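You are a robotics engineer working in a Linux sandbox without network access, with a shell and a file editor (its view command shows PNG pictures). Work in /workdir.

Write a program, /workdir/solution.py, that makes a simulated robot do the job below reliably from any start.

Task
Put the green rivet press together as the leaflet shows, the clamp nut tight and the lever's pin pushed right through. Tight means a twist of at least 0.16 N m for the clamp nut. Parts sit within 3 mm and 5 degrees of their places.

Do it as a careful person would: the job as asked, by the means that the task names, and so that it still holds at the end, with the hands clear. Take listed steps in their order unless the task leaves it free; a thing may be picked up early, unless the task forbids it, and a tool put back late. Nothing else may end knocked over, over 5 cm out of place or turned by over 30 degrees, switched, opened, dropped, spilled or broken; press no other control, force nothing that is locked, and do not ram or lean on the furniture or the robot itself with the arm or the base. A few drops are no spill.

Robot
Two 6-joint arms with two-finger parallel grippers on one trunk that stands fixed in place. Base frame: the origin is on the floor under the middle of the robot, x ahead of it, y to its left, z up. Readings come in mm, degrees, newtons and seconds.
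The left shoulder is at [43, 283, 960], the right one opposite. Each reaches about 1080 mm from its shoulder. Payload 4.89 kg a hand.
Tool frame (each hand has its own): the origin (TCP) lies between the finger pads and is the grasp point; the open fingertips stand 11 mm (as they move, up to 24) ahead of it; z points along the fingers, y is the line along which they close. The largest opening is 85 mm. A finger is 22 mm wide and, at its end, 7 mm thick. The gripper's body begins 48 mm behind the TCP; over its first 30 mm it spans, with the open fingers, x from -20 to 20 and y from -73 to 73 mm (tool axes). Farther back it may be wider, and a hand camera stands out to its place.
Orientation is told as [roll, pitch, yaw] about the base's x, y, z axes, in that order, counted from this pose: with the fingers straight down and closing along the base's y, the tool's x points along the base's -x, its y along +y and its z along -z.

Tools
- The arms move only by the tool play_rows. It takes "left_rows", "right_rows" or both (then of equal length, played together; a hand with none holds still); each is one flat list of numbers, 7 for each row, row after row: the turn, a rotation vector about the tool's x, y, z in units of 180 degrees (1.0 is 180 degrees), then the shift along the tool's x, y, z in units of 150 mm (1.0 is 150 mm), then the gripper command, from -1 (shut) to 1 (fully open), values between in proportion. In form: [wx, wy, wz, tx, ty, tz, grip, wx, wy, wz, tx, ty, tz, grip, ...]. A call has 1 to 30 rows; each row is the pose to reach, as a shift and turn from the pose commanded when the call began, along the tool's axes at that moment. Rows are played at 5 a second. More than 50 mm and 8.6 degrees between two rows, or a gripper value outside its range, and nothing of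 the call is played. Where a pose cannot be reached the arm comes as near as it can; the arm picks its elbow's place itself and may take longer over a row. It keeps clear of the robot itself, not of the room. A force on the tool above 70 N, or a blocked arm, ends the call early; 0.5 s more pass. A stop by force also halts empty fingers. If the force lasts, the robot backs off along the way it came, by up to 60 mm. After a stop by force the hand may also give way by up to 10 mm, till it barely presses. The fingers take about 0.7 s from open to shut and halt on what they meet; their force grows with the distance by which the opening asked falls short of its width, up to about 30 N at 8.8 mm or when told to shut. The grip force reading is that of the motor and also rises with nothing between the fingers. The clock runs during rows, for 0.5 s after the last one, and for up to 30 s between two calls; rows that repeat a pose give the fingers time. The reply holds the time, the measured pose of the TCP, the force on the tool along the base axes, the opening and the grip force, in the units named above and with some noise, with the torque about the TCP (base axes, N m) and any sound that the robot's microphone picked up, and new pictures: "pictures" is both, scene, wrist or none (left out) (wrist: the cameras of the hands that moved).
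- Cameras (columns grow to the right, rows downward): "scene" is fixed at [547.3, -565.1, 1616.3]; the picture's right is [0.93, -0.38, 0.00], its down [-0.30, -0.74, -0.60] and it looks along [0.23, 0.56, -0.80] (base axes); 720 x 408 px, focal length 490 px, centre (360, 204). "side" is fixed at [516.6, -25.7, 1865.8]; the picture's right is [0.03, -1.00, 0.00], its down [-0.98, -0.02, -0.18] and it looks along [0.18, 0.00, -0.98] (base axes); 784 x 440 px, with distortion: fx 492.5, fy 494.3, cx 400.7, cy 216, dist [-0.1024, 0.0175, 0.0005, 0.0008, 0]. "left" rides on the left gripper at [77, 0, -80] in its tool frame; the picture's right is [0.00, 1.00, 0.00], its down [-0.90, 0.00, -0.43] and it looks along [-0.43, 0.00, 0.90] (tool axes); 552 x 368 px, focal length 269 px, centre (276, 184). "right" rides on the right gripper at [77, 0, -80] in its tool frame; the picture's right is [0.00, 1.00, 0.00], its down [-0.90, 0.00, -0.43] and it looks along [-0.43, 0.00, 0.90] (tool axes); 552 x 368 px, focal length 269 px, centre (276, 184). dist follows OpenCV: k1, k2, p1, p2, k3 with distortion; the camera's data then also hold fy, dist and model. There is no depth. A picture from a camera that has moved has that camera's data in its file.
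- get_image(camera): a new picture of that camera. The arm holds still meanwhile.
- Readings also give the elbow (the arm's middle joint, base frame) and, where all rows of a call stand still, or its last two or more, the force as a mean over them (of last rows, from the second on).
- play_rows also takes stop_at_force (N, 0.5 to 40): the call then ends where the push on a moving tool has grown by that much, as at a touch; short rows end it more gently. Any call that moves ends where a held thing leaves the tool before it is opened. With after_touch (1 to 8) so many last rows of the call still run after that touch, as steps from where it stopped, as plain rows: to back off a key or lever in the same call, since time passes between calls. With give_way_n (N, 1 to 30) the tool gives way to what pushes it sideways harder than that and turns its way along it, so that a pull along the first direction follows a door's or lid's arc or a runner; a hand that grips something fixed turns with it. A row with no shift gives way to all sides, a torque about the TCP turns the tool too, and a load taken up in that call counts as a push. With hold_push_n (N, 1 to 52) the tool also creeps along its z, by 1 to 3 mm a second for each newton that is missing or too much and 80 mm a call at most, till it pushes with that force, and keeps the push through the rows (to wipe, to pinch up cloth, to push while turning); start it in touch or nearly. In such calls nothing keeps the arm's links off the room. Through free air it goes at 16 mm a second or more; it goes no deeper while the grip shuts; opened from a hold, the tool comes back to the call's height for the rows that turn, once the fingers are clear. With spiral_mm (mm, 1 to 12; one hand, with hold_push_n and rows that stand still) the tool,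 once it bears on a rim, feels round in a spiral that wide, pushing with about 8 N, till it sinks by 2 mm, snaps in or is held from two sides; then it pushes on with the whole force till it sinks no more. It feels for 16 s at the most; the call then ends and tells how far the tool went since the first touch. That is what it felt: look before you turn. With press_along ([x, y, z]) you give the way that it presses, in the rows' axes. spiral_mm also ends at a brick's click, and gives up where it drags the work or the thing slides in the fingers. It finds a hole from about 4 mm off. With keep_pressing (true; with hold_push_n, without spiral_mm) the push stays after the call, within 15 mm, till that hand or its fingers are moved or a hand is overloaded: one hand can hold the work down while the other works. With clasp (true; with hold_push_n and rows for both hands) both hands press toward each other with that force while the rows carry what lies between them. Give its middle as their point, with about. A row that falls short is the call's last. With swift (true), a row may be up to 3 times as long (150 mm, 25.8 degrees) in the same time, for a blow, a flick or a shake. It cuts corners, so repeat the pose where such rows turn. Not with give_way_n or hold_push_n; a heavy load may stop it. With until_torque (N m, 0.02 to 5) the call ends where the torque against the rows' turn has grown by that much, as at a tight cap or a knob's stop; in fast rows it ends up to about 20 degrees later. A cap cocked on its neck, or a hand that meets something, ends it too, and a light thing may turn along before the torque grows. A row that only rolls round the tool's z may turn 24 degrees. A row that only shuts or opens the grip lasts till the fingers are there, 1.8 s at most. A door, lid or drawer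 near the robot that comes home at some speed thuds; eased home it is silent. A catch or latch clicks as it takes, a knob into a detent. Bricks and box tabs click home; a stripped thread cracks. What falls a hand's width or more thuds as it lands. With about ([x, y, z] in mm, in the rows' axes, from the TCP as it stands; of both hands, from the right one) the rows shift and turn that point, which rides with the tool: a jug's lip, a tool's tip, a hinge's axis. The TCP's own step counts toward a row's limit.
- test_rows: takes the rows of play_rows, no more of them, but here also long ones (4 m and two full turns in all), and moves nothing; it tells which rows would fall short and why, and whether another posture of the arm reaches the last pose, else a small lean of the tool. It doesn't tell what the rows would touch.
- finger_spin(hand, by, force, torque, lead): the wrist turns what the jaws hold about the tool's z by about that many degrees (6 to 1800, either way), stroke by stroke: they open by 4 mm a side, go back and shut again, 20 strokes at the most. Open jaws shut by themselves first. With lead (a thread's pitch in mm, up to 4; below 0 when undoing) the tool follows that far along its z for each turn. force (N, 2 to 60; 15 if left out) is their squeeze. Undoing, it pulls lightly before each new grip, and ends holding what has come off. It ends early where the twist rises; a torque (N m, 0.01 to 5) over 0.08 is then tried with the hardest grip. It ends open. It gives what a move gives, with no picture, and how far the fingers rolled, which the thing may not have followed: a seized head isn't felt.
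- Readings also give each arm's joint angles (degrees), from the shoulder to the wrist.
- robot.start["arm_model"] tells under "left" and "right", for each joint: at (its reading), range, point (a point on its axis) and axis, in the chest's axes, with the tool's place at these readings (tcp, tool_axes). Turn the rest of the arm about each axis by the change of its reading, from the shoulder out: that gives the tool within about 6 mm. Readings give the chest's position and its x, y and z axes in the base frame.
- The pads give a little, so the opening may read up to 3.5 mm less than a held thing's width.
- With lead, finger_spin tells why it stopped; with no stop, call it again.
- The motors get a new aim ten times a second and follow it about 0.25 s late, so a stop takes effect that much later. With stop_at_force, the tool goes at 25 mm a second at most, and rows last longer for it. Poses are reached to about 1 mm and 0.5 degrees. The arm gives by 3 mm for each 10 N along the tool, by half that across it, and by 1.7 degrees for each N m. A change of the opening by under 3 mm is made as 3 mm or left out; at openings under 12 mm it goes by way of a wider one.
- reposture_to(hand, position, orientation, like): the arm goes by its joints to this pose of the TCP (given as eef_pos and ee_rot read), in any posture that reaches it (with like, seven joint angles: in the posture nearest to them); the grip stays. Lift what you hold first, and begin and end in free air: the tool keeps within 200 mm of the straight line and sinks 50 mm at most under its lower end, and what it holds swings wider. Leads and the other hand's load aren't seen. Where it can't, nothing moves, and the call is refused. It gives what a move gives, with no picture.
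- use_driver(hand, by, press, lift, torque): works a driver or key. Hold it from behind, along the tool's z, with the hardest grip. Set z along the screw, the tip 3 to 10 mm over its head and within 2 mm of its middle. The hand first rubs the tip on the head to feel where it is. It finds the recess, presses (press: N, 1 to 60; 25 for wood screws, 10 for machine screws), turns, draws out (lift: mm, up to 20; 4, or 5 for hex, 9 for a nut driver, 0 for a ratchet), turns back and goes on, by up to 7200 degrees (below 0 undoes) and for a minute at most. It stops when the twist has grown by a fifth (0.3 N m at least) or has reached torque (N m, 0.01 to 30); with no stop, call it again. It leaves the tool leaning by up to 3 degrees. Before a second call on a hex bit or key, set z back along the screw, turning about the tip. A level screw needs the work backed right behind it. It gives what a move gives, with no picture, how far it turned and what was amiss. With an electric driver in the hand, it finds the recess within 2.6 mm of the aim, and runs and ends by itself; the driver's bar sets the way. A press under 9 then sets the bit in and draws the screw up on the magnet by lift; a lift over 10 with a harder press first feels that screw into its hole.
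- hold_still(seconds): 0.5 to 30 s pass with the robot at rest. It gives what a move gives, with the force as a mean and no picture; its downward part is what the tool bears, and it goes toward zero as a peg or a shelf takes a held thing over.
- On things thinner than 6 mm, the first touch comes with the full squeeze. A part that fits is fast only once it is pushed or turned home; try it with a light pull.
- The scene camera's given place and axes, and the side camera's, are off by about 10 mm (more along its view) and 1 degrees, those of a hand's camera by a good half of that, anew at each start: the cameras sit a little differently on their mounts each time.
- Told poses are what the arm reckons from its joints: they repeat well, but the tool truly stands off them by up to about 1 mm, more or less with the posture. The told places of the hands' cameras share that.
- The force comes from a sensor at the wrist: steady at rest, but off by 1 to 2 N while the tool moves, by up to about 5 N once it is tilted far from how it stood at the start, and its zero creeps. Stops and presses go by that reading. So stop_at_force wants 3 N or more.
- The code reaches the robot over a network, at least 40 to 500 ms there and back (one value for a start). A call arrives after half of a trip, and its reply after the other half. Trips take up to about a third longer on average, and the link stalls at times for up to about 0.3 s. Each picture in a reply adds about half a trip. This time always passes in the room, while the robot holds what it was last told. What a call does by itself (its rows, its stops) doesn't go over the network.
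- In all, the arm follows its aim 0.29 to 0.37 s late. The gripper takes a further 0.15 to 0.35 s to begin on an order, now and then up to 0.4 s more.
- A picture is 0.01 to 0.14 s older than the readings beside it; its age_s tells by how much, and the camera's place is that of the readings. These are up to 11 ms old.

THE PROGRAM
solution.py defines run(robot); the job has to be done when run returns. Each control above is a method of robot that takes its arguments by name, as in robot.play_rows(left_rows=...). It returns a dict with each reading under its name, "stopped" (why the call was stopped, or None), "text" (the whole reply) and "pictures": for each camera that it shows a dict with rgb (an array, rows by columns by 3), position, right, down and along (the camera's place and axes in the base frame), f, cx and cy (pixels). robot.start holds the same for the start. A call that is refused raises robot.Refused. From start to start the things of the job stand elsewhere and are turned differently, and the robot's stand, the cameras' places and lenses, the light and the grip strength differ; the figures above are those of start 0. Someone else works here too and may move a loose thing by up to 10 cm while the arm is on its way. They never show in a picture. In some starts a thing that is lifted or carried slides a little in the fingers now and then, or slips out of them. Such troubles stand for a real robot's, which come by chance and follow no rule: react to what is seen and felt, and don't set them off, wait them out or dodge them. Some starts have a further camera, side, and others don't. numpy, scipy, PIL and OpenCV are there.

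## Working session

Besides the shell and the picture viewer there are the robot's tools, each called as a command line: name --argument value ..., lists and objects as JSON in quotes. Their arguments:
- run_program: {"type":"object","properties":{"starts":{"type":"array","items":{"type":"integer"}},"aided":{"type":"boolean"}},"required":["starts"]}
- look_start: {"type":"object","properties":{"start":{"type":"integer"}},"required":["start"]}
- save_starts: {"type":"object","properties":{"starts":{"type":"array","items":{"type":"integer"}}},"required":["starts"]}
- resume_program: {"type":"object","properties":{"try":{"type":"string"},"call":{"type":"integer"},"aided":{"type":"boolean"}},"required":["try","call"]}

Start 0 reads:
time_s: 0.0
left_eef_pos: [589.8, 220.5, 1112.3]
left_ee_rot: [-0.1, 0.1, 0.1]
left_ft_force: [0.0, 0.0, 0.0]
left_wrist_torque: [0.0, 0.0, 0.0]
left_finger_gap: 85.1
left_grip_force: 0.0
left_joint angles: [6.9, 8.0, 0.0, 85.9, 93.8, 89.9, 7.0]
left_elbow: [118.0, 406.2, 1380.8]
right_eef_pos: [514.1, -223.3, 1119.9]
right_ee_rot: [0.1, -0.1, 0.0]
right_ft_force: [0.0, 0.0, 0.0]
right_wrist_torque: [0.0, 0.0, 0.0]
right_finger_gap: 85.1
right_grip_force: 0.1
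right_joint angles: [7.7, -2.1, 0.0, 95.4, 93.5, 90.0, 7.7]
right_elbow: [44.2, -415.0, 1385.0]
chest position: [-0.0, -0.1, 960.0]
chest axes: [[1.0, 0.0, 0.0], [0.0, 1.0, 0.0], [0.0, 0.0, 1.0]]
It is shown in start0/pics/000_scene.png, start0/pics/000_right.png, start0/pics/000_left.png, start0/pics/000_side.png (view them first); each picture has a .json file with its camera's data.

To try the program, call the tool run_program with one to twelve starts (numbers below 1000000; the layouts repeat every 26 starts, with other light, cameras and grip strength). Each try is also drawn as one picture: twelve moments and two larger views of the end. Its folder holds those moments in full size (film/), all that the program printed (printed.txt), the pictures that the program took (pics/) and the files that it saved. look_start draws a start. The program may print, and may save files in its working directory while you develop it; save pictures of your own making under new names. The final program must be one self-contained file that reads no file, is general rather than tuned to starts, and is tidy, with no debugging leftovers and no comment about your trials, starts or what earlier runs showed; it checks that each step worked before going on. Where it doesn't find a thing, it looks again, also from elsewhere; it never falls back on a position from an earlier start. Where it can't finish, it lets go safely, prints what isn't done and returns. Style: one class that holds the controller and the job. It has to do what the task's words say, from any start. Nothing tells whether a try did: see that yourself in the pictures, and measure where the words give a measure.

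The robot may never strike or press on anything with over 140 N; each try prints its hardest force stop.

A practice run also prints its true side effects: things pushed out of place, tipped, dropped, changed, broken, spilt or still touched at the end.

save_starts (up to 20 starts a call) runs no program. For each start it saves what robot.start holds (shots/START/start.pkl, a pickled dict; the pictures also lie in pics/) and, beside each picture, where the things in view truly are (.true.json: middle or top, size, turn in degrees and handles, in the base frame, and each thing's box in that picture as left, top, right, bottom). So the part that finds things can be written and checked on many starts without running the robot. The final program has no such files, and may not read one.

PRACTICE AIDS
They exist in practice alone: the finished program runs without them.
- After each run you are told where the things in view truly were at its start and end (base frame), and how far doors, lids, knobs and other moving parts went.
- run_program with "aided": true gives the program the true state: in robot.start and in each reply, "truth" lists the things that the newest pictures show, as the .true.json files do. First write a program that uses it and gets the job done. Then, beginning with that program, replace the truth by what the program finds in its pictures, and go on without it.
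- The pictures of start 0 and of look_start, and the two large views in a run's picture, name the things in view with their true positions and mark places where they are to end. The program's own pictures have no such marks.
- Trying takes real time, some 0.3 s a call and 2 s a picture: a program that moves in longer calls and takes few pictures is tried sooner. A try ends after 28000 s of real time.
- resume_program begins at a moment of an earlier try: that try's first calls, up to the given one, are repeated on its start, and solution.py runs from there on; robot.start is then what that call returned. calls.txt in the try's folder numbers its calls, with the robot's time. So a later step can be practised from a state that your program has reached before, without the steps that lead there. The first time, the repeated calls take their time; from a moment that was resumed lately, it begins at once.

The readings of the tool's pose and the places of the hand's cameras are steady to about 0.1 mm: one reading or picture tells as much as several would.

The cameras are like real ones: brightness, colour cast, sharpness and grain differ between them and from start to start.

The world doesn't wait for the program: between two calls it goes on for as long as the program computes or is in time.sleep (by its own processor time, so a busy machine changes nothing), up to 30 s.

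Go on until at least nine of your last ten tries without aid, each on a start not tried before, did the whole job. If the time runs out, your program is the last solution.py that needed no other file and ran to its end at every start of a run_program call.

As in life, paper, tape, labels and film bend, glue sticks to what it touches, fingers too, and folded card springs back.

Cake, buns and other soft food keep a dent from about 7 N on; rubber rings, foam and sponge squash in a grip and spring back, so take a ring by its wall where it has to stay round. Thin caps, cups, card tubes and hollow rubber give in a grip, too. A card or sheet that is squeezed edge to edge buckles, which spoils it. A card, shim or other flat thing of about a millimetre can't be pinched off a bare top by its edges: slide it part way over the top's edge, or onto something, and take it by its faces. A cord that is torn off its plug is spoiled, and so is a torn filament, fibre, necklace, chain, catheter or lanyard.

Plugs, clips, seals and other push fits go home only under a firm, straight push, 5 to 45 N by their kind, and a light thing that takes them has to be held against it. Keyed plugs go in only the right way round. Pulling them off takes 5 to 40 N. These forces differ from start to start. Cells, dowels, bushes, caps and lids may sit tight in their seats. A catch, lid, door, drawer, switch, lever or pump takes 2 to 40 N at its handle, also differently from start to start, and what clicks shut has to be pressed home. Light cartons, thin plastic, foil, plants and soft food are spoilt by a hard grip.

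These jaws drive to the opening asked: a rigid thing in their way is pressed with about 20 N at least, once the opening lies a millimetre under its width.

```bash
cd /workdir; ls -laR . | head -50; cat start0/pics/*.json; nproc; free -g; python3 -c "import cv2, scipy, numpy; print(cv2.__version__, scipy.__version__, numpy.__version__)"
```

```text
.:
total 16
drwxr-xr-x  4 agent agent 4096 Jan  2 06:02 .
drwxr-xr-x 22 root  root  4096 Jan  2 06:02 ..
drwxr-xr-x  2 agent agent 4096 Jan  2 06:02 pics
drwxr-xr-x  3 agent agent 4096 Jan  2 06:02 start0

./pics:
total 8
drwxr-xr-x 2 agent agent 4096 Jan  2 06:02 .
drwxr-xr-x 4 agent agent 4096 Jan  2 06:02 ..

./start0:
total 12
drwxr-xr-x 3 agent agent 4096 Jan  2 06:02 .
drwxr-xr-x 4 agent agent 4096 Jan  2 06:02 ..
drwxr-xr-x 2 agent agent 4096 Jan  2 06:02 pics

./start0/pics:
total 1424
drwxr-xr-x 2 agent agent   4096 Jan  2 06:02 .
drwxr-xr-x 3 agent agent   4096 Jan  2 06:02 ..
-rw-r--r-- 1 agent agent    192 Jan  1  1970 000_left.json
-rw-r--r-- 1 agent agent 306555 Jan  1  1970 000_left.png
-rw-r--r-- 1 agent agent    195 Jan  1  1970 000_right.json
-rw-r--r-- 1 agent agent 313519 Jan  1  1970 000_right.png
-rw-r--r-- 1 agent agent    197 Jan  1  1970 000_scene.json
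-rw-r--r-- 1 agent agent 367349 Jan  1  1970 000_scene.png
-rw-r--r-- 1 agent agent    272 Jan  1  1970 000_side.json
-rw-r--r-- 1 agent agent 441609 Jan  1  1970 000_side.png
{"position": [512.2, 220.5, 1192.5], "right": [-0.0014, 1.0, -0.0007], "down": [0.9037, 0.0016, 0.4282], "along": [0.4281, -0.0, -0.9037], "f": 269.2, "cx": 276.0, "cy": 184.0, "age_s": 0.049}{"position": [436.9, -223.8, 1198.9], "right": [-0.0002, 1.0, 0.0011], "down": [0.9023, -0.0002, 0.4311], "along": [0.4311, 0.0011, -0.9023], "f": 269.2, "cx": 276.0, "cy": 184.0, "age_s": 0.023}{"position": [547.3, -565.1, 1616.3], "right": [0.9256, -0.3785, 0.0], "down": [-0.3018, -0.7382, -0.6033], "along": [0.2283, 0.5584, -0.7975], "f": 489.7, "cx": 360.0, "cy": 204.0, "age_s": 0.048}{"position": [516.6, -25.7, 1865.8], "right": [0.0252, -0.9997, 0.0], "down": [-0.9827, -0.0248, -0.1837], "along": [0.1836, 0.0046, -0.983], "f": 492.5, "cx": 400.7, "cy": 216.0, "fy": 494.3, "dist": [-0.1024, 0.0175, 0.0005, 0.0008, 0], "model": "radial", "age_s": 0.05}2
               total        used        free      shared  buff/cache   available
Mem:               3           0           3           0           0           3
Swap:              0           0           0
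4.12.0 1.16.1 2.3.5
```

View /workdir/start0/pics/000_scene.png

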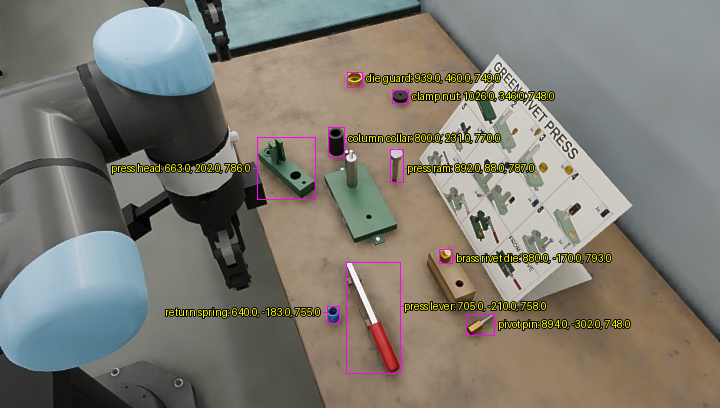

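View /workdir/start0/pics/000_side.png

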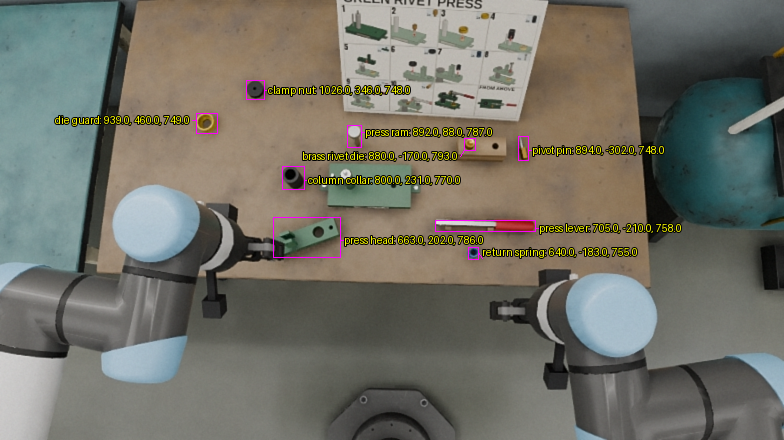

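View /workdir/start0/pics/000_left.png

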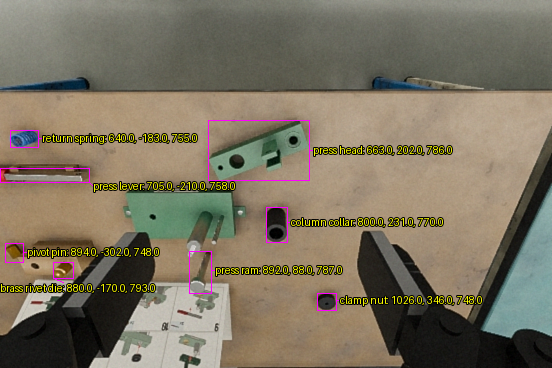

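View /workdir/start0/pics/000_right.png

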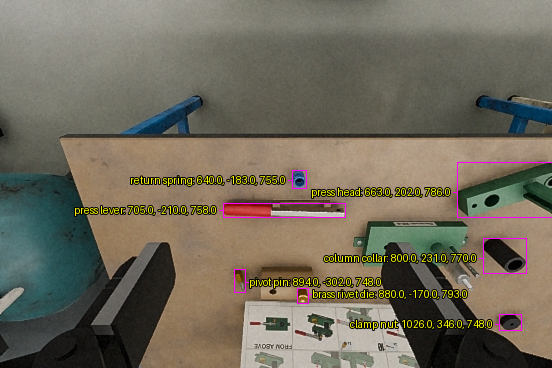

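save_starts --starts '[0,1,2,3,4,5,6,7,8,9,10,11,12]'

```text
shots/0: start.pkl, pics/000_scene.true.json, pics/000_right.true.json, pics/000_left.true.json, pics/000_side.true.json
shots/1: start.pkl, pics/000_scene.true.json, pics/000_right.true.json, pics/000_left.true.json, pics/000_side.true.json
shots/2: start.pkl, pics/000_scene.true.json, pics/000_right.true.json, pics/000_left.true.json, pics/000_side.true.json
shots/3: start.pkl, pics/000_scene.true.json, pics/000_right.true.json, pics/000_left.true.json, pics/000_side.true.json
shots/4: start.pkl, pics/000_scene.true.json, pics/000_right.true.json, pics/000_left.true.json, pics/000_side.true.json
shots/5: start.pkl, pics/000_scene.true.json, pics/000_right.true.json, pics/000_left.true.json, pics/000_side.true.json
shots/6: start.pkl, pics/000_scene.true.json, pics/000_right.true.json, pics/000_left.true.json, pics/000_side.true.json
shots/7: start.pkl, pics/000_scene.true.json, pics/000_right.true.json, pics/000_left.true.json, pics/000_side.true.json
shots/8: start.pkl, pics/000_scene.true.json, pics/000_right.true.json, pics/000_left.true.json, pics/000_side.true.json
shots/9: start.pkl, pics/000_scene.true.json, pics/000_right.true.json, pics/000_left.true.json, pics/000_side.true.json
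shots/10: start.pkl, pics/000_scene.true.json, pics/000_right.true.json, pics/000_left.true.json, pics/000_side.true.json
shots/11: start.pkl, pics/000_scene.true.json, pics/000_right.true.json, pics/000_left.true.json, pics/000_side.true.json
shots/12: start.pkl, pics/000_scene.true.json, pics/000_right.true.json, pics/000_left.true.json, pics/000_side.true.json
```

look_start --start 1

```text
time_s: 0.0
left_eef_pos: [661.4, 374.7, 1107.1]
left_ee_rot: [0.0, 0.0, 0.0]
left_ft_force: [0.0, 0.0, 0.0]
left_wrist_torque: [0.0, 0.0, 0.0]
left_finger_gap: 85.1
left_grip_force: 0.1
left_joint angles: [-8.5, 13.2, 0.0, 80.4, 93.5, 90.0, -8.5]
left_elbow: [157.0, 428.0, 1374.0]
right_eef_pos: [400.6, -598.6, 1037.0]
right_ee_rot: [0.0, 0.0, -0.1]
right_ft_force: [0.0, 0.0, 0.0]
right_wrist_torque: [0.0, 0.0, 0.0]
right_finger_gap: 85.1
right_grip_force: 0.1
right_joint angles: [-48.1, -16.6, 0.0, 119.6, 103.1, 90.0, -48.0]
right_elbow: [-16.0, -325.0, 1367.2]
chest position: [0.0, 0.0, 959.9]
chest axes: [[1.0, 0.0, 0.0], [0.0, 1.0, 0.0], [0.0, 0.0, 1.0]]
pictures: runs/002_start1/pics/000_scene.png, runs/002_start1/pics/000_right.png, runs/002_start1/pics/000_left.png, runs/002_start1/pics/000_side.png
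```

```bash
cd /workdir; cat shots/0/pics/000_side.true.json; echo; ls shots/0/pics shots/1/pics; python3 -c "
import pickle
s=pickle.load(open('shots/0/start.pkl','rb'))
for k,v in s.items():
    if k=='pictures':
        for c,p in v.items(): print(c,{a:(b.shape if a=='rgb' else b) for a,b in p.items()})
    else: print(k,repr(v))
"
```

```text
{"time_s": 0.0, "things": [{"name": "brass rivet die", "centre": [880.0, -170.0, 793.0], "size": [22.0, 22.0, 34.0], "yaw": -90.0, "tilt": 0, "foot_top_z": [776.0, 810.0], "box": [464, 138, 475, 150]}, {"name": "die guard", "centre": [939.0, 460.0, 749.0], "size": [44.0, 44.0, 18.0], "yaw": 9.0, "tilt": 0, "foot_top_z": [740.0, 758.0], "box": [196, 113, 217, 133]}, {"name": "column collar", "centre": [800.0, 231.0, 770.0], "size": [38.0, 38.0, 60.0], "yaw": -59.0, "tilt": 0, "foot_top_z": [740.0, 800.0], "box": [282, 166, 304, 189]}, {"name": "press head", "centre": [663.0, 202.0, 786.0], "size": [162.0, 42.0, 92.0], "yaw": 111.0, "tilt": 0, "foot_top_z": [740.0, 832.0], "box": [273, 217, 340, 257]}, {"name": "return spring", "centre": [640.0, -183.0, 755.0], "size": [22.0, 22.0, 30.0], "yaw": 106.0, "tilt": 0, "foot_top_z": [740.0, 770.0], "box": [468, 247, 478, 259]}, {"name": "press ram", "centre": [892.0, 88.0, 787.0], "size": [28.0, 28.0, 94.0], "yaw": -140.0, "tilt": 0, "foot_top_z": [740.0, 834.0], "box": [347, 125, 361, 147]}, {"name": "press lever", "centre": [705.0, -210.0, 758.0], "size": [225.0, 24.0, 24.0], "yaw": -90.0, "tilt": 3, "foot_top_z": [740.0, 777.0], "box": [435, 220, 535, 231]}, {"name": "pivot pin", "centre": [894.0, -302.0, 748.0], "size": [18.0, 16.0, 58.0], "yaw": -79.0, "tilt": 90, "foot_top_z": [740.0, 756.0], "box": [518, 136, 528, 160]}, {"name": "clamp nut", "centre": [1026.0, 346.0, 748.0], "size":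 [42.0, 42.0, 16.0], "yaw": 59.0, "tilt": 0, "foot_top_z": [740.0, 756.0], "box": [246, 80, 264, 99]}]}
shots/0/pics:
000_left.json
000_left.png
000_left.true.json
000_right.json
000_right.png
000_right.true.json
000_scene.json
000_scene.png
000_scene.true.json
000_side.json
000_side.png
000_side.true.json

shots/1/pics:
000_left.json
000_left.png
000_left.true.json
000_right.json
000_right.png
000_right.true.json
000_scene.json
000_scene.png
000_scene.true.json
000_side.json
000_side.png
000_side.true.json
stopped None
text 'time_s: 0.0\nleft_eef_pos: [589.8, 220.5, 1112.3]\nleft_ee_rot: [-0.1, 0.1, 0.1]\nleft_ft_force: [0.0, 0.0, 0.0]\nleft_wrist_torque: [0.0, 0.0, 0.0]\nleft_finger_gap: 85.1\nleft_grip_force: 0.0\nleft_joint angles: [6.9, 8.0, 0.0, 85.9, 93.8, 89.9, 7.0]\nleft_elbow: [118.0, 406.2, 1380.8]\nright_eef_pos: [514.1, -223.3, 1119.9]\nright_ee_rot: [0.1, -0.1, 0.0]\nright_ft_force: [0.0, 0.0, 0.0]\nright_wrist_torque: [0.0, 0.0, 0.0]\nright_finger_gap: 85.1\nright_grip_force: 0.1\nright_joint angles: [7.7, -2.1, 0.0, 95.4, 93.5, 90.0, 7.7]\nright_elbow: [44.2, -415.0, 1385.0]\nchest position: [-0.0, -0.1, 960.0]\nchest axes: [[1.0, 0.0, 0.0], [0.0, 1.0, 0.0], [0.0, 0.0, 1.0]]'
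time_s 0.0
left_eef_pos [589.8, 220.5, 1112.3]
left_ee_rot [-0.1, 0.1, 0.1]
left_ft_force [0.0, 0.0, 0.0]
left_wrist_torque [0.0, 0.0, 0.0]
left_finger_gap 85.1
left_grip_force 0.0
left_joint angles [6.9, 8.0, 0.0, 85.9, 93.8, 89.9, 7.0]
left_elbow [118.0, 406.2, 1380.8]
right_eef_pos [514.1, -223.3, 1119.9]
right_ee_rot [0.1, -0.1, 0.0]
right_ft_force [0.0, 0.0, 0.0]
right_wrist_torque [0.0, 0.0, 0.0]
right_finger_gap 85.1
right_grip_force 0.1
right_joint angles [7.7, -2.1, 0.0, 95.4, 93.5, 90.0, 7.7]
right_elbow [44.2, -415.0, 1385.0]
chest position [-0.0, -0.1, 960.0]
chest axes [[1.0, 0.0, 0.0], [0.0, 1.0, 0.0], [0.0, 0.0, 1.0]]
scene {'position': array([ 547.3, -565.1, 1616.3]), 'right': array([ 0.9256, -0.3785,  0.    ]), 'down': array([-0.3018, -0.7382, -0.6033]), 'along': array([ 0.2283,  0.5584, -0.7975]), 'f': 489.7, 'cx': 360.0, 'cy': 204.0, 'age_s': 0.048, 'rgb': (408, 720, 3)}
right {'position': array([ 436.9, -223.8, 1198.9]), 'right': array([-2.0e-04,  1.0e+00,  1.1e-03]), 'down': array([ 9.023e-01, -2.000e-04,  4.311e-01]), 'along': array([ 0.4311,  0.0011, -0.9023]), 'f': 269.2, 'cx': 276.0, 'cy': 184.0, 'age_s': 0.023, 'rgb': (368, 552, 3)}
left {'position': array([ 512.2,  220.5, 1192.5]), 'right': array([-1.4e-03,  1.0e+00, -7.0e-04]), 'down': array([0.9037, 0.0016, 0.4282]), 'along': array([ 0.4281, -0.    , -0.9037]), 'f': 269.2, 'cx': 276.0, 'cy': 184.0, 'age_s': 0.049, 'rgb': (368, 552, 3)}
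side {'position': array([ 516.6,  -25.7, 1865.8]), 'right': array([ 0.0252, -0.9997,  0.    ]), 'down': array([-0.9827, -0.0248, -0.1837]), 'along': array([ 0.1836,  0.0046, -0.983 ]), 'f': 492.5, 'cx': 400.7, 'cy': 216.0, 'fy': 494.3, 'dist': array([-0.1024,  0.0175,  0.0005,  0.0008,  0.    ]), 'model': 'radial', 'age_s': 0.05, 'rgb': (440, 784, 3)}
arm_model {'left': {'at': [6.9, 7.99, 0.0, 85.88, 93.81, 89.93, 7.0], 'range': [[-170.0, 170.0], [-95.0, 112.0], [0.0, 0.0], [2.0, 164.0], [-66.0, 273.0], [-170.0, 170.0], [-175.0, 175.0]], 'point': [[60.0, 420.0, 0.0], [43.4, 283.0, 0.0], [43.4, 283.0, 0.0], [117.8, 405.9, 420.9], [506.1, 359.0, 394.4], [490.8, 232.9, 394.4], [590.0, 220.8, 294.3]], 'axis': [[0.0, 0.0, -1.0], [0.1201, 0.9928, 0.0], [0.0, 0.0, 0.0], [0.1201, 0.9928, 0.0], [-0.1201, -0.9928, 0.0], [0.9928, -0.1201, -0.0011], [0.0013, 0.001, 1.0]], 'slides': [False, False, False, False, False, False, False], 'tcp': [589.8, 220.6, 152.2], 'tool_axes': [[-1.0, -0.0017, 0.0013], [-0.0017, 1.0, -0.001], [-0.0013, -0.001, -1.0]]}, 'right': {'at': [7.69, -2.07, 0.0, 95.42, 93.45, 89.96, 7.66], 'range': [[-170.0, 170.0], [-95.0, 112.0], [0.0, 0.0], [2.0, 164.0], [-66.0, 273.0], [-170.0, 170.0], [-175.0, 175.0]], 'point': [[60.0, -420.0, 0.0], [41.5, -283.2, 0.0], [41.5, -283.2, 0.0], [43.8, -415.1, 424.7], [431.6, -362.7, 401.9], [414.6, -236.9, 401.9], [513.9, -223.4, 302.0]], 'axis': [[0.0, 0.0, 1.0], [-0.1339, 0.991, 0.0], [0.0, 0.0, 0.0], [-0.1339, 0.991, 0.0], [0.1339, -0.991, 0.0], [-0.991, -0.1339, -0.0019], [0.0018, 0.0009, -1.0]], 'slides': [False, False, False, False, False, False, False], 'tcp': [514.2, -223.3, 160.0], 'tool_axes': [[-1.0, -0.0005, -0.0018], [-0.0005, 1.0, 0.0009], [0.0018, 0.0009, -1.0]]}}
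```

View /workdir/runs/002_start1/pics/000_scene.png

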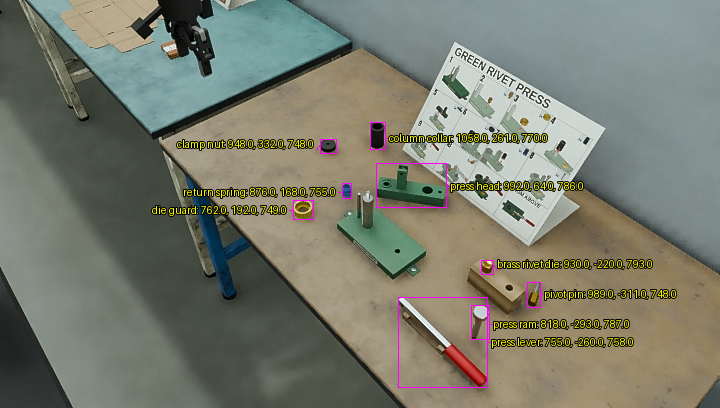

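save_starts --starts '[13,14,15,16,17,18,19]'

```text
shots/13: start.pkl, pics/000_scene.true.json, pics/000_right.true.json, pics/000_left.true.json, pics/000_side.true.json
shots/14: start.pkl, pics/000_scene.true.json, pics/000_right.true.json, pics/000_left.true.json, pics/000_side.true.json
shots/15: start.pkl, pics/000_scene.true.json, pics/000_right.true.json, pics/000_left.true.json, pics/000_side.true.json
shots/16: start.pkl, pics/000_scene.true.json, pics/000_right.true.json, pics/000_left.true.json, pics/000_side.true.json
shots/17: start.pkl, pics/000_scene.true.json, pics/000_right.true.json, pics/000_left.true.json, pics/000_side.true.json
shots/18: start.pkl, pics/000_scene.true.json, pics/000_right.true.json, pics/000_left.true.json, pics/000_side.true.json
shots/19: start.pkl, pics/000_scene.true.json, pics/000_right.true.json, pics/000_left.true.json, pics/000_side.true.json
```

```bash
cd /workdir; mkdir -p tools tmp; cat > tools/mont.py <<'E'
import sys, cv2, numpy as np
def mont(files, out, cols=2, scale=1.0, labels=True):
    ims=[]
    for f in files:
        im=cv2.imread(f) if isinstance(f,str) else f
        if im is None: continue
        im=cv2.resize(im,None,fx=scale,fy=scale,interpolation=cv2.INTER_CUBIC if scale>1 else cv2.INTER_AREA)
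        if labels and isinstance(f,str): cv2.putText(im,f[-32:],(3,12),cv2.FONT_HERSHEY_SIMPLEX,0.4,(0,255,255),1)
        ims.append(im)
    h=max(i.shape[0] for i in ims); w=max(i.shape[1] for i in ims)
    rows=(len(ims)+cols-1)//cols
    M=np.zeros((rows*h,cols*w,3),np.uint8)
    for k,i in enumerate(ims):
        M[(k//cols)*h:(k//cols)*h+i.shape[0],(k%cols)*w:(k%cols)*w+i.shape[1]]=i
    cv2.imwrite(out,M)
if __name__=='__main__':
    mont(sys.argv[4:],sys.argv[1],int(sys.argv[2]),float(sys.argv[3]))
E
python3 tools/mont.py tmp/m.png 3 0.9 $(for i in 2 3 4 5 6 7 8 9 10 11 12 0; do echo shots/$i/pics/000_scene.png; done)
python3 - <<'E'
import json,glob,pickle,os
for i in range(13):
    th={}
    for f in glob.glob(f'/workdir/shots/{i}/pics/*.true.json'):
        for t in json.load(open(f))['things']: th[t['name']]=t
    s=pickle.load(open(f'/workdir/shots/{i}/start.pkl','rb'))
    print(i,list(s['pictures']),s['left_eef_pos'],s['right_eef_pos'],s['chest position'], s['pictures']['scene']['position'])
    for n,t in sorted(th.items()): print('   ',n,t['centre'],t['size'],t['yaw'],t['tilt'],t['foot_top_z'])
E
```

```text
0 ['scene', 'right', 'left', 'side'] [589.8, 220.5, 1112.3] [514.1, -223.3, 1119.9] [-0.0, -0.1, 960.0] [ 547.3 -565.1 1616.3]
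    brass rivet die [880.0, -170.0, 793.0] [22.0, 22.0, 34.0] -90.0 0 [776.0, 810.0]
    clamp nut [1026.0, 346.0, 748.0] [42.0, 42.0, 16.0] 59.0 0 [740.0, 756.0]
    column collar [800.0, 231.0, 770.0] [38.0, 38.0, 60.0] -59.0 0 [740.0, 800.0]
    die guard [939.0, 460.0, 749.0] [44.0, 44.0, 18.0] 9.0 0 [740.0, 758.0]
    pivot pin [894.0, -302.0, 748.0] [18.0, 16.0, 58.0] -79.0 90 [740.0, 756.0]
    press head [663.0, 202.0, 786.0] [162.0, 42.0, 92.0] 111.0 0 [740.0, 832.0]
    press lever [705.0, -210.0, 758.0] [225.0, 24.0, 24.0] -90.0 3 [740.0, 777.0]
    press ram [892.0, 88.0, 787.0] [28.0, 28.0, 94.0] -140.0 0 [740.0, 834.0]
    return spring [640.0, -183.0, 755.0] [22.0, 22.0, 30.0] 106.0 0 [740.0, 770.0]
1 ['scene', 'right', 'left', 'side'] [661.4, 374.7, 1107.1] [400.6, -598.6, 1037.0] [0.0, 0.0, 959.9] [ 268.1 -578.5 1745. ]
    brass rivet die [930.0, -220.0, 793.0] [22.0, 22.0, 34.0] -90.0 0 [776.0, 810.0]
    clamp nut [948.0, 332.0, 748.0] [42.0, 42.0, 16.0] -11.0 0 [740.0, 756.0]
    column collar [1058.0, 261.0, 770.0] [38.0, 38.0, 60.0] 147.0 0 [740.0, 800.0]
    die guard [762.0, 192.0, 749.0] [44.0, 44.0, 18.0] -65.0 0 [740.0, 758.0]
    pivot pin [989.0, -311.0, 748.0] [18.0, 16.0, 58.0] -67.0 90 [740.0, 756.0]
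    press head [992.0, 64.0, 786.0] [162.0, 42.0, 92.0] 127.0 0 [740.0, 832.0]
    press lever [755.0, -260.0, 758.0] [225.0, 24.0, 24.0] -90.0 3 [740.0, 777.0]
    press ram [818.0, -293.0, 787.0] [28.0, 28.0, 94.0] -124.0 0 [740.0, 834.0]
    return spring [876.0, 168.0, 755.0] [22.0, 22.0, 30.0] 89.0 0 [740.0, 770.0]
2 ['scene', 'right', 'left', 'side'] [484.2, 281.9, 1103.9] [646.9, -212.4, 1084.4] [-0.0, -0.1, 960.0] [ 486.9  585.7 1570.1]
    brass rivet die [880.0, -170.0, 793.0] [22.0, 22.0, 34.0] -90.0 0 [776.0, 810.0]
    clamp nut [951.0, 277.0, 748.0] [42.0, 42.0, 16.0] -48.0 0 [740.0, 756.0]
    column collar [672.0, 126.0, 770.0] [38.0, 38.0, 60.0] -178.0 0 [740.0, 800.0]
    die guard [853.0, 369.0, 749.0] [44.0, 44.0, 18.0] -112.0 0 [740.0, 758.0]
    pivot pin [865.0, -322.0, 748.0] [18.0, 16.0, 58.0] -84.0 90 [740.0, 756.0]
    press head [714.0, 240.0, 786.0] [162.0, 42.0, 92.0] -15.0 0 [740.0, 832.0]
    press lever [776.0, -88.0, 751.0] [225.0, 24.0, 24.0] -177.0 1 [737.0, 766.0]
    press ram [947.0, -301.0, 787.0] [28.0, 28.0, 94.0] 50.0 0 [740.0, 834.0]
    return spring [894.0, 134.0, 755.0] [22.0, 22.0, 30.0] 82.0 0 [740.0, 770.0]
3 ['scene', 'right', 'left', 'side'] [635.9, 347.2, 1129.2] [614.8, -213.3, 1065.6] [0.1, 0.1, 960.1] [1137.8 -238.6 1620.1]
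    brass rivet die [880.0, -70.0, 793.0] [22.0, 22.0, 34.0] -90.0 0 [776.0, 810.0]
    clamp nut [845.0, 299.0, 748.0] [42.0, 42.0, 16.0] -113.0 0 [740.0, 756.0]
    column collar [918.0, 234.0, 770.0] [38.0, 38.0, 60.0] -154.0 0 [740.0, 800.0]
    die guard [632.0, 390.0, 749.0] [44.0, 44.0, 18.0] 24.0 0 [740.0, 758.0]
    pivot pin [864.0, -193.0, 748.0] [18.0, 16.0, 58.0] -98.0 90 [740.0, 756.0]
    press head [843.0, 488.0, 786.0] [162.0, 42.0, 92.0] 100.0 0 [740.0, 832.0]
    press lever [771.0, -125.0, 751.0] [225.0, 24.0, 24.0] -79.0 1 [737.0, 766.0]
    press ram [715.0, 246.0, 787.0] [28.0, 28.0, 94.0] -3.0 0 [740.0, 834.0]
    return spring [706.0, 30.0, 755.0] [22.0, 22.0, 30.0] 87.0 0 [740.0, 770.0]
4 ['scene', 'right', 'left', 'side'] [514.2, 223.0, 1097.3] [662.4, -288.0, 1079.9] [0.0, -0.1, 960.1] [ 336.1  977.4 1634.4]
    brass rivet die [930.0, -220.0, 793.0] [22.0, 22.0, 34.0] -90.0 0 [776.0, 810.0]
    clamp nut [1007.0, 191.0, 748.0] [42.0, 42.0, 16.0] -28.0 0 [740.0, 756.0]
    column collar [672.0, 103.0, 770.0] [38.0, 38.0, 60.0] -103.0 0 [740.0, 800.0]
    die guard [902.0, 314.0, 749.0] [44.0, 44.0, 18.0] 12.0 0 [740.0, 758.0]
    pivot pin [789.0, -380.0, 748.0] [18.0, 16.0, 58.0] -63.0 90 [740.0, 756.0]
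    press head [805.0, 397.0, 786.0] [162.0, 42.0, 92.0] 172.0 0 [740.0, 832.0]
    press lever [816.0, -200.0, 753.0] [225.0, 24.0, 24.0] -112.0 0 [740.0, 765.0]
    press ram [922.0, -128.0, 787.0] [28.0, 28.0, 94.0] 100.0 0 [740.0, 834.0]
    return spring [718.0, 22.0, 755.0] [22.0, 22.0, 30.0] 168.0 0 [740.0, 770.0]
5 ['scene', 'right', 'left', 'side'] [547.6, 119.7, 1102.5] [662.4, -391.6, 1082.8] [0.0, -0.0, 960.1] [ 520.   669.1 1375. ]
    brass rivet die [880.0, -270.0, 793.0] [22.0, 22.0, 34.0] -90.0 0 [776.0, 810.0]
    clamp nut [907.0, -5.0, 748.0] [42.0, 42.0, 16.0] 115.0 0 [740.0, 756.0]
    column collar [639.0, -32.0, 770.0] [38.0, 38.0, 60.0] 152.0 0 [740.0, 800.0]
    die guard [905.0, 139.0, 749.0] [44.0, 44.0, 18.0] -94.0 0 [740.0, 758.0]
    pivot pin [953.0, -273.0, 748.0] [18.0, 16.0, 58.0] -60.0 90 [740.0, 756.0]
    press head [697.0, 249.0, 786.0] [162.0, 42.0, 92.0] -165.0 0 [740.0, 832.0]
    press lever [620.0, -255.0, 751.0] [225.0, 24.0, 24.0] 100.0 1 [737.0, 766.0]
    press ram [727.0, -331.0, 787.0] [28.0, 28.0, 94.0] 54.0 0 [740.0, 834.0]
    return spring [791.0, -355.0, 755.0] [22.0, 22.0, 30.0] 54.0 0 [740.0, 770.0]
6 ['scene', 'right', 'left', 'side'] [582.3, 247.7, 1100.9] [524.3, -196.7, 1138.5] [0.1, -0.1, 960.0] [ 586.9 -505.9 1686.8]
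    brass rivet die [880.0, -220.0, 793.0] [22.0, 22.0, 34.0] -90.0 0 [776.0, 810.0]
    clamp nut [885.0, 166.0, 748.0] [42.0, 42.0, 16.0] 111.0 0 [740.0, 756.0]
    column collar [964.0, 11.0, 770.0] [38.0, 38.0, 60.0] 148.0 0 [740.0, 800.0]
    die guard [976.0, 256.0, 749.0] [44.0, 44.0, 18.0] -73.0 0 [740.0, 758.0]
    pivot pin [890.0, -365.0, 748.0] [18.0, 16.0, 58.0] -104.0 90 [740.0, 756.0]
    press head [744.0, 342.0, 786.0] [162.0, 42.0, 92.0] 136.0 0 [740.0, 832.0]
    press lever [730.0, -323.0, 751.0] [225.0, 24.0, 24.0] 76.0 45 [733.0, 770.0]
    press ram [911.0, -145.0, 787.0] [28.0, 28.0, 94.0] 178.0 0 [740.0, 834.0]
    return spring [781.0, 157.0, 755.0] [22.0, 22.0, 30.0] -45.0 0 [740.0, 770.0]
7 ['scene', 'right', 'left', 'side'] [520.4, 208.0, 1102.2] [555.4, -263.5, 1045.1] [-0.0, 0.2, 960.0] [ 599.4 -516.3 1630.6]
    brass rivet die [880.0, -170.0, 793.0] [22.0, 22.0, 34.0] -90.0 0 [776.0, 810.0]
    clamp nut [856.0, 294.0, 748.0] [42.0, 42.0, 16.0] 70.0 0 [740.0, 756.0]
    column collar [834.0, 220.0, 770.0] [38.0, 38.0, 60.0] 82.0 0 [740.0, 800.0]
    die guard [905.0, 435.0, 749.0] [44.0, 44.0, 18.0] -14.0 0 [740.0, 758.0]
    pivot pin [958.0, -321.0, 748.0] [18.0, 16.0, 58.0] -85.0 90 [740.0, 756.0]
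    press head [762.0, 415.0, 786.0] [162.0, 42.0, 92.0] 108.0 0 [740.0, 832.0]
    press lever [725.0, -63.0, 751.0] [225.0, 24.0, 24.0] -31.0 1 [737.0, 766.0]
    press ram [637.0, -262.0, 787.0] [28.0, 28.0, 94.0] 72.0 0 [740.0, 834.0]
    return spring [1039.0, -196.0, 755.0] [22.0, 22.0, 30.0] 91.0 0 [740.0, 770.0]
8 ['scene', 'right', 'left', 'side'] [535.5, 374.5, 1072.2] [523.3, -200.1, 1085.3] [0.0, 0.1, 960.0] [ 647.  -543.2 1509. ]
    brass rivet die [880.0, -70.0, 793.0] [22.0, 22.0, 34.0] -90.0 0 [776.0, 810.0]
    clamp nut [894.0, 337.0, 748.0] [42.0, 42.0, 16.0] 17.0 0 [740.0, 756.0]
    column collar [944.0, -17.0, 770.0] [38.0, 38.0, 60.0] 163.0 0 [740.0, 800.0]
    die guard [756.0, 591.0, 749.0] [44.0, 44.0, 18.0] 3.0 0 [740.0, 758.0]
    pivot pin [745.0, -248.0, 748.0] [18.0, 16.0, 58.0] -93.0 90 [740.0, 756.0]
    press head [778.0, 465.0, 786.0] [162.0, 42.0, 92.0] -163.0 0 [740.0, 832.0]
    press lever [651.0, 22.0, 751.0] [225.0, 24.0, 24.0] 61.0 1 [737.0, 766.0]
    press ram [827.0, -1.0, 787.0] [28.0, 28.0, 94.0] 177.0 0 [740.0, 834.0]
    return spring [931.0, 231.0, 755.0] [22.0, 22.0, 30.0] -142.0 0 [740.0, 770.0]
9 ['scene', 'right', 'left', 'side'] [634.3, 238.3, 1099.8] [618.0, -375.1, 1092.9] [0.1, 0.0, 959.9] [ 678.2  763.7 1387.1]
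    brass rivet die [880.0, -220.0, 793.0] [22.0, 22.0, 34.0] -90.0 0 [776.0, 810.0]
    clamp nut [999.0, 98.0, 748.0] [42.0, 42.0, 16.0] 172.0 0 [740.0, 756.0]
    column collar [884.0, 119.0, 770.0] [38.0, 38.0, 60.0] -85.0 0 [740.0, 800.0]
    die guard [861.0, 223.0, 749.0] [44.0, 44.0, 18.0] 65.0 0 [740.0, 758.0]
    pivot pin [951.0, -257.0, 748.0] [18.0, 16.0, 58.0] -82.0 90 [740.0, 756.0]
    press head [729.0, 259.0, 786.0] [162.0, 42.0, 92.0] 98.0 0 [740.0, 832.0]
    press lever [753.0, -267.0, 751.0] [225.0, 24.0, 24.0] 100.0 1 [737.0, 766.0]
    press ram [748.0, -421.0, 787.0] [28.0, 28.0, 94.0] -63.0 0 [740.0, 834.0]
    return spring [665.0, -339.0, 755.0] [22.0, 22.0, 30.0] -75.0 0 [740.0, 770.0]
10 ['scene', 'right', 'left', 'side'] [518.3, 300.5, 1140.0] [549.6, -111.6, 1063.5] [0.0, -0.0, 959.8] [ 538.1 -630.7 1416.8]
    brass rivet die [880.0, -120.0, 793.0] [22.0, 22.0, 34.0] -90.0 0 [776.0, 810.0]
    clamp nut [886.0, 378.0, 748.0] [42.0, 42.0, 16.0] 154.0 0 [740.0, 756.0]
    column collar [900.0, 141.0, 770.0] [38.0, 38.0, 60.0] -126.0 0 [740.0, 800.0]
    die guard [640.0, 152.0, 749.0] [44.0, 44.0, 18.0] -108.0 0 [740.0, 758.0]
    pivot pin [893.0, -256.0, 748.0] [18.0, 16.0, 58.0] -123.0 90 [740.0, 756.0]
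    press head [723.0, 365.0, 786.0] [162.0, 42.0, 92.0] 22.0 0 [740.0, 832.0]
    press lever [725.0, -187.0, 751.0] [225.0, 24.0, 24.0] -100.0 9 [736.0, 767.0]
    press ram [924.0, -1.0, 787.0] [28.0, 28.0, 94.0] -108.0 0 [740.0, 834.0]
    return spring [939.0, 259.0, 755.0] [22.0, 22.0, 30.0] -127.0 0 [740.0, 770.0]
11 ['scene', 'right', 'left', 'side'] [506.2, 240.5, 1098.9] [514.7, -221.5, 1122.8] [0.0, -0.1, 960.2] [ 612.8 -589.2 1583.2]
    brass rivet die [880.0, -170.0, 793.0] [22.0, 22.0, 34.0] -90.0 0 [776.0, 810.0]
    clamp nut [810.0, 297.0, 748.0] [42.0, 42.0, 16.0] -108.0 0 [740.0, 756.0]
    column collar [682.0, 160.0, 770.0] [38.0, 38.0, 60.0] 116.0 0 [740.0, 800.0]
    die guard [660.0, 248.0, 749.0] [44.0, 44.0, 18.0] -60.0 0 [740.0, 758.0]
    pivot pin [778.0, -359.0, 748.0] [18.0, 16.0, 58.0] -95.0 90 [740.0, 756.0]
    press head [944.0, 191.0, 786.0] [162.0, 42.0, 92.0] 146.0 0 [740.0, 832.0]
    press lever [706.0, -104.0, 751.0] [225.0, 24.0, 24.0] -33.0 1 [737.0, 766.0]
    press ram [889.0, -49.0, 787.0] [28.0, 28.0, 94.0] -125.0 0 [740.0, 834.0]
    return spring [996.0, -35.0, 755.0] [22.0, 22.0, 30.0] -146.0 0 [740.0, 770.0]
12 ['scene', 'right', 'left', 'side'] [590.1, 278.3, 1122.0] [547.5, -119.7, 1051.1] [-0.0, 0.0, 960.0] [ 577.9 -349.1 1690.3]
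    brass rivet die [880.0, -70.0, 793.0] [22.0, 22.0, 34.0] -90.0 0 [776.0, 810.0]
    clamp nut [949.0, 285.0, 748.0] [42.0, 42.0, 16.0] -25.0 0 [740.0, 756.0]
    column collar [628.0, 168.0, 770.0] [38.0, 38.0, 60.0] 6.0 0 [740.0, 800.0]
    die guard [800.0, 299.0, 749.0] [44.0, 44.0, 18.0] -75.0 0 [740.0, 758.0]
    pivot pin [986.0, -175.0, 748.0] [18.0, 16.0, 58.0] -71.0 90 [740.0, 756.0]
    press head [747.0, 462.0, 786.0] [162.0, 42.0, 92.0] 109.0 0 [740.0, 832.0]
    press lever [702.0, -4.0, 751.0] [225.0, 24.0, 24.0] 155.0 1 [737.0, 766.0]
    press ram [721.0, 156.0, 787.0] [28.0, 28.0, 94.0] -113.0 0 [740.0, 834.0]
    return spring [965.0, -8.0, 755.0] [22.0, 22.0, 30.0] 142.0 0 [740.0, 770.0]
```

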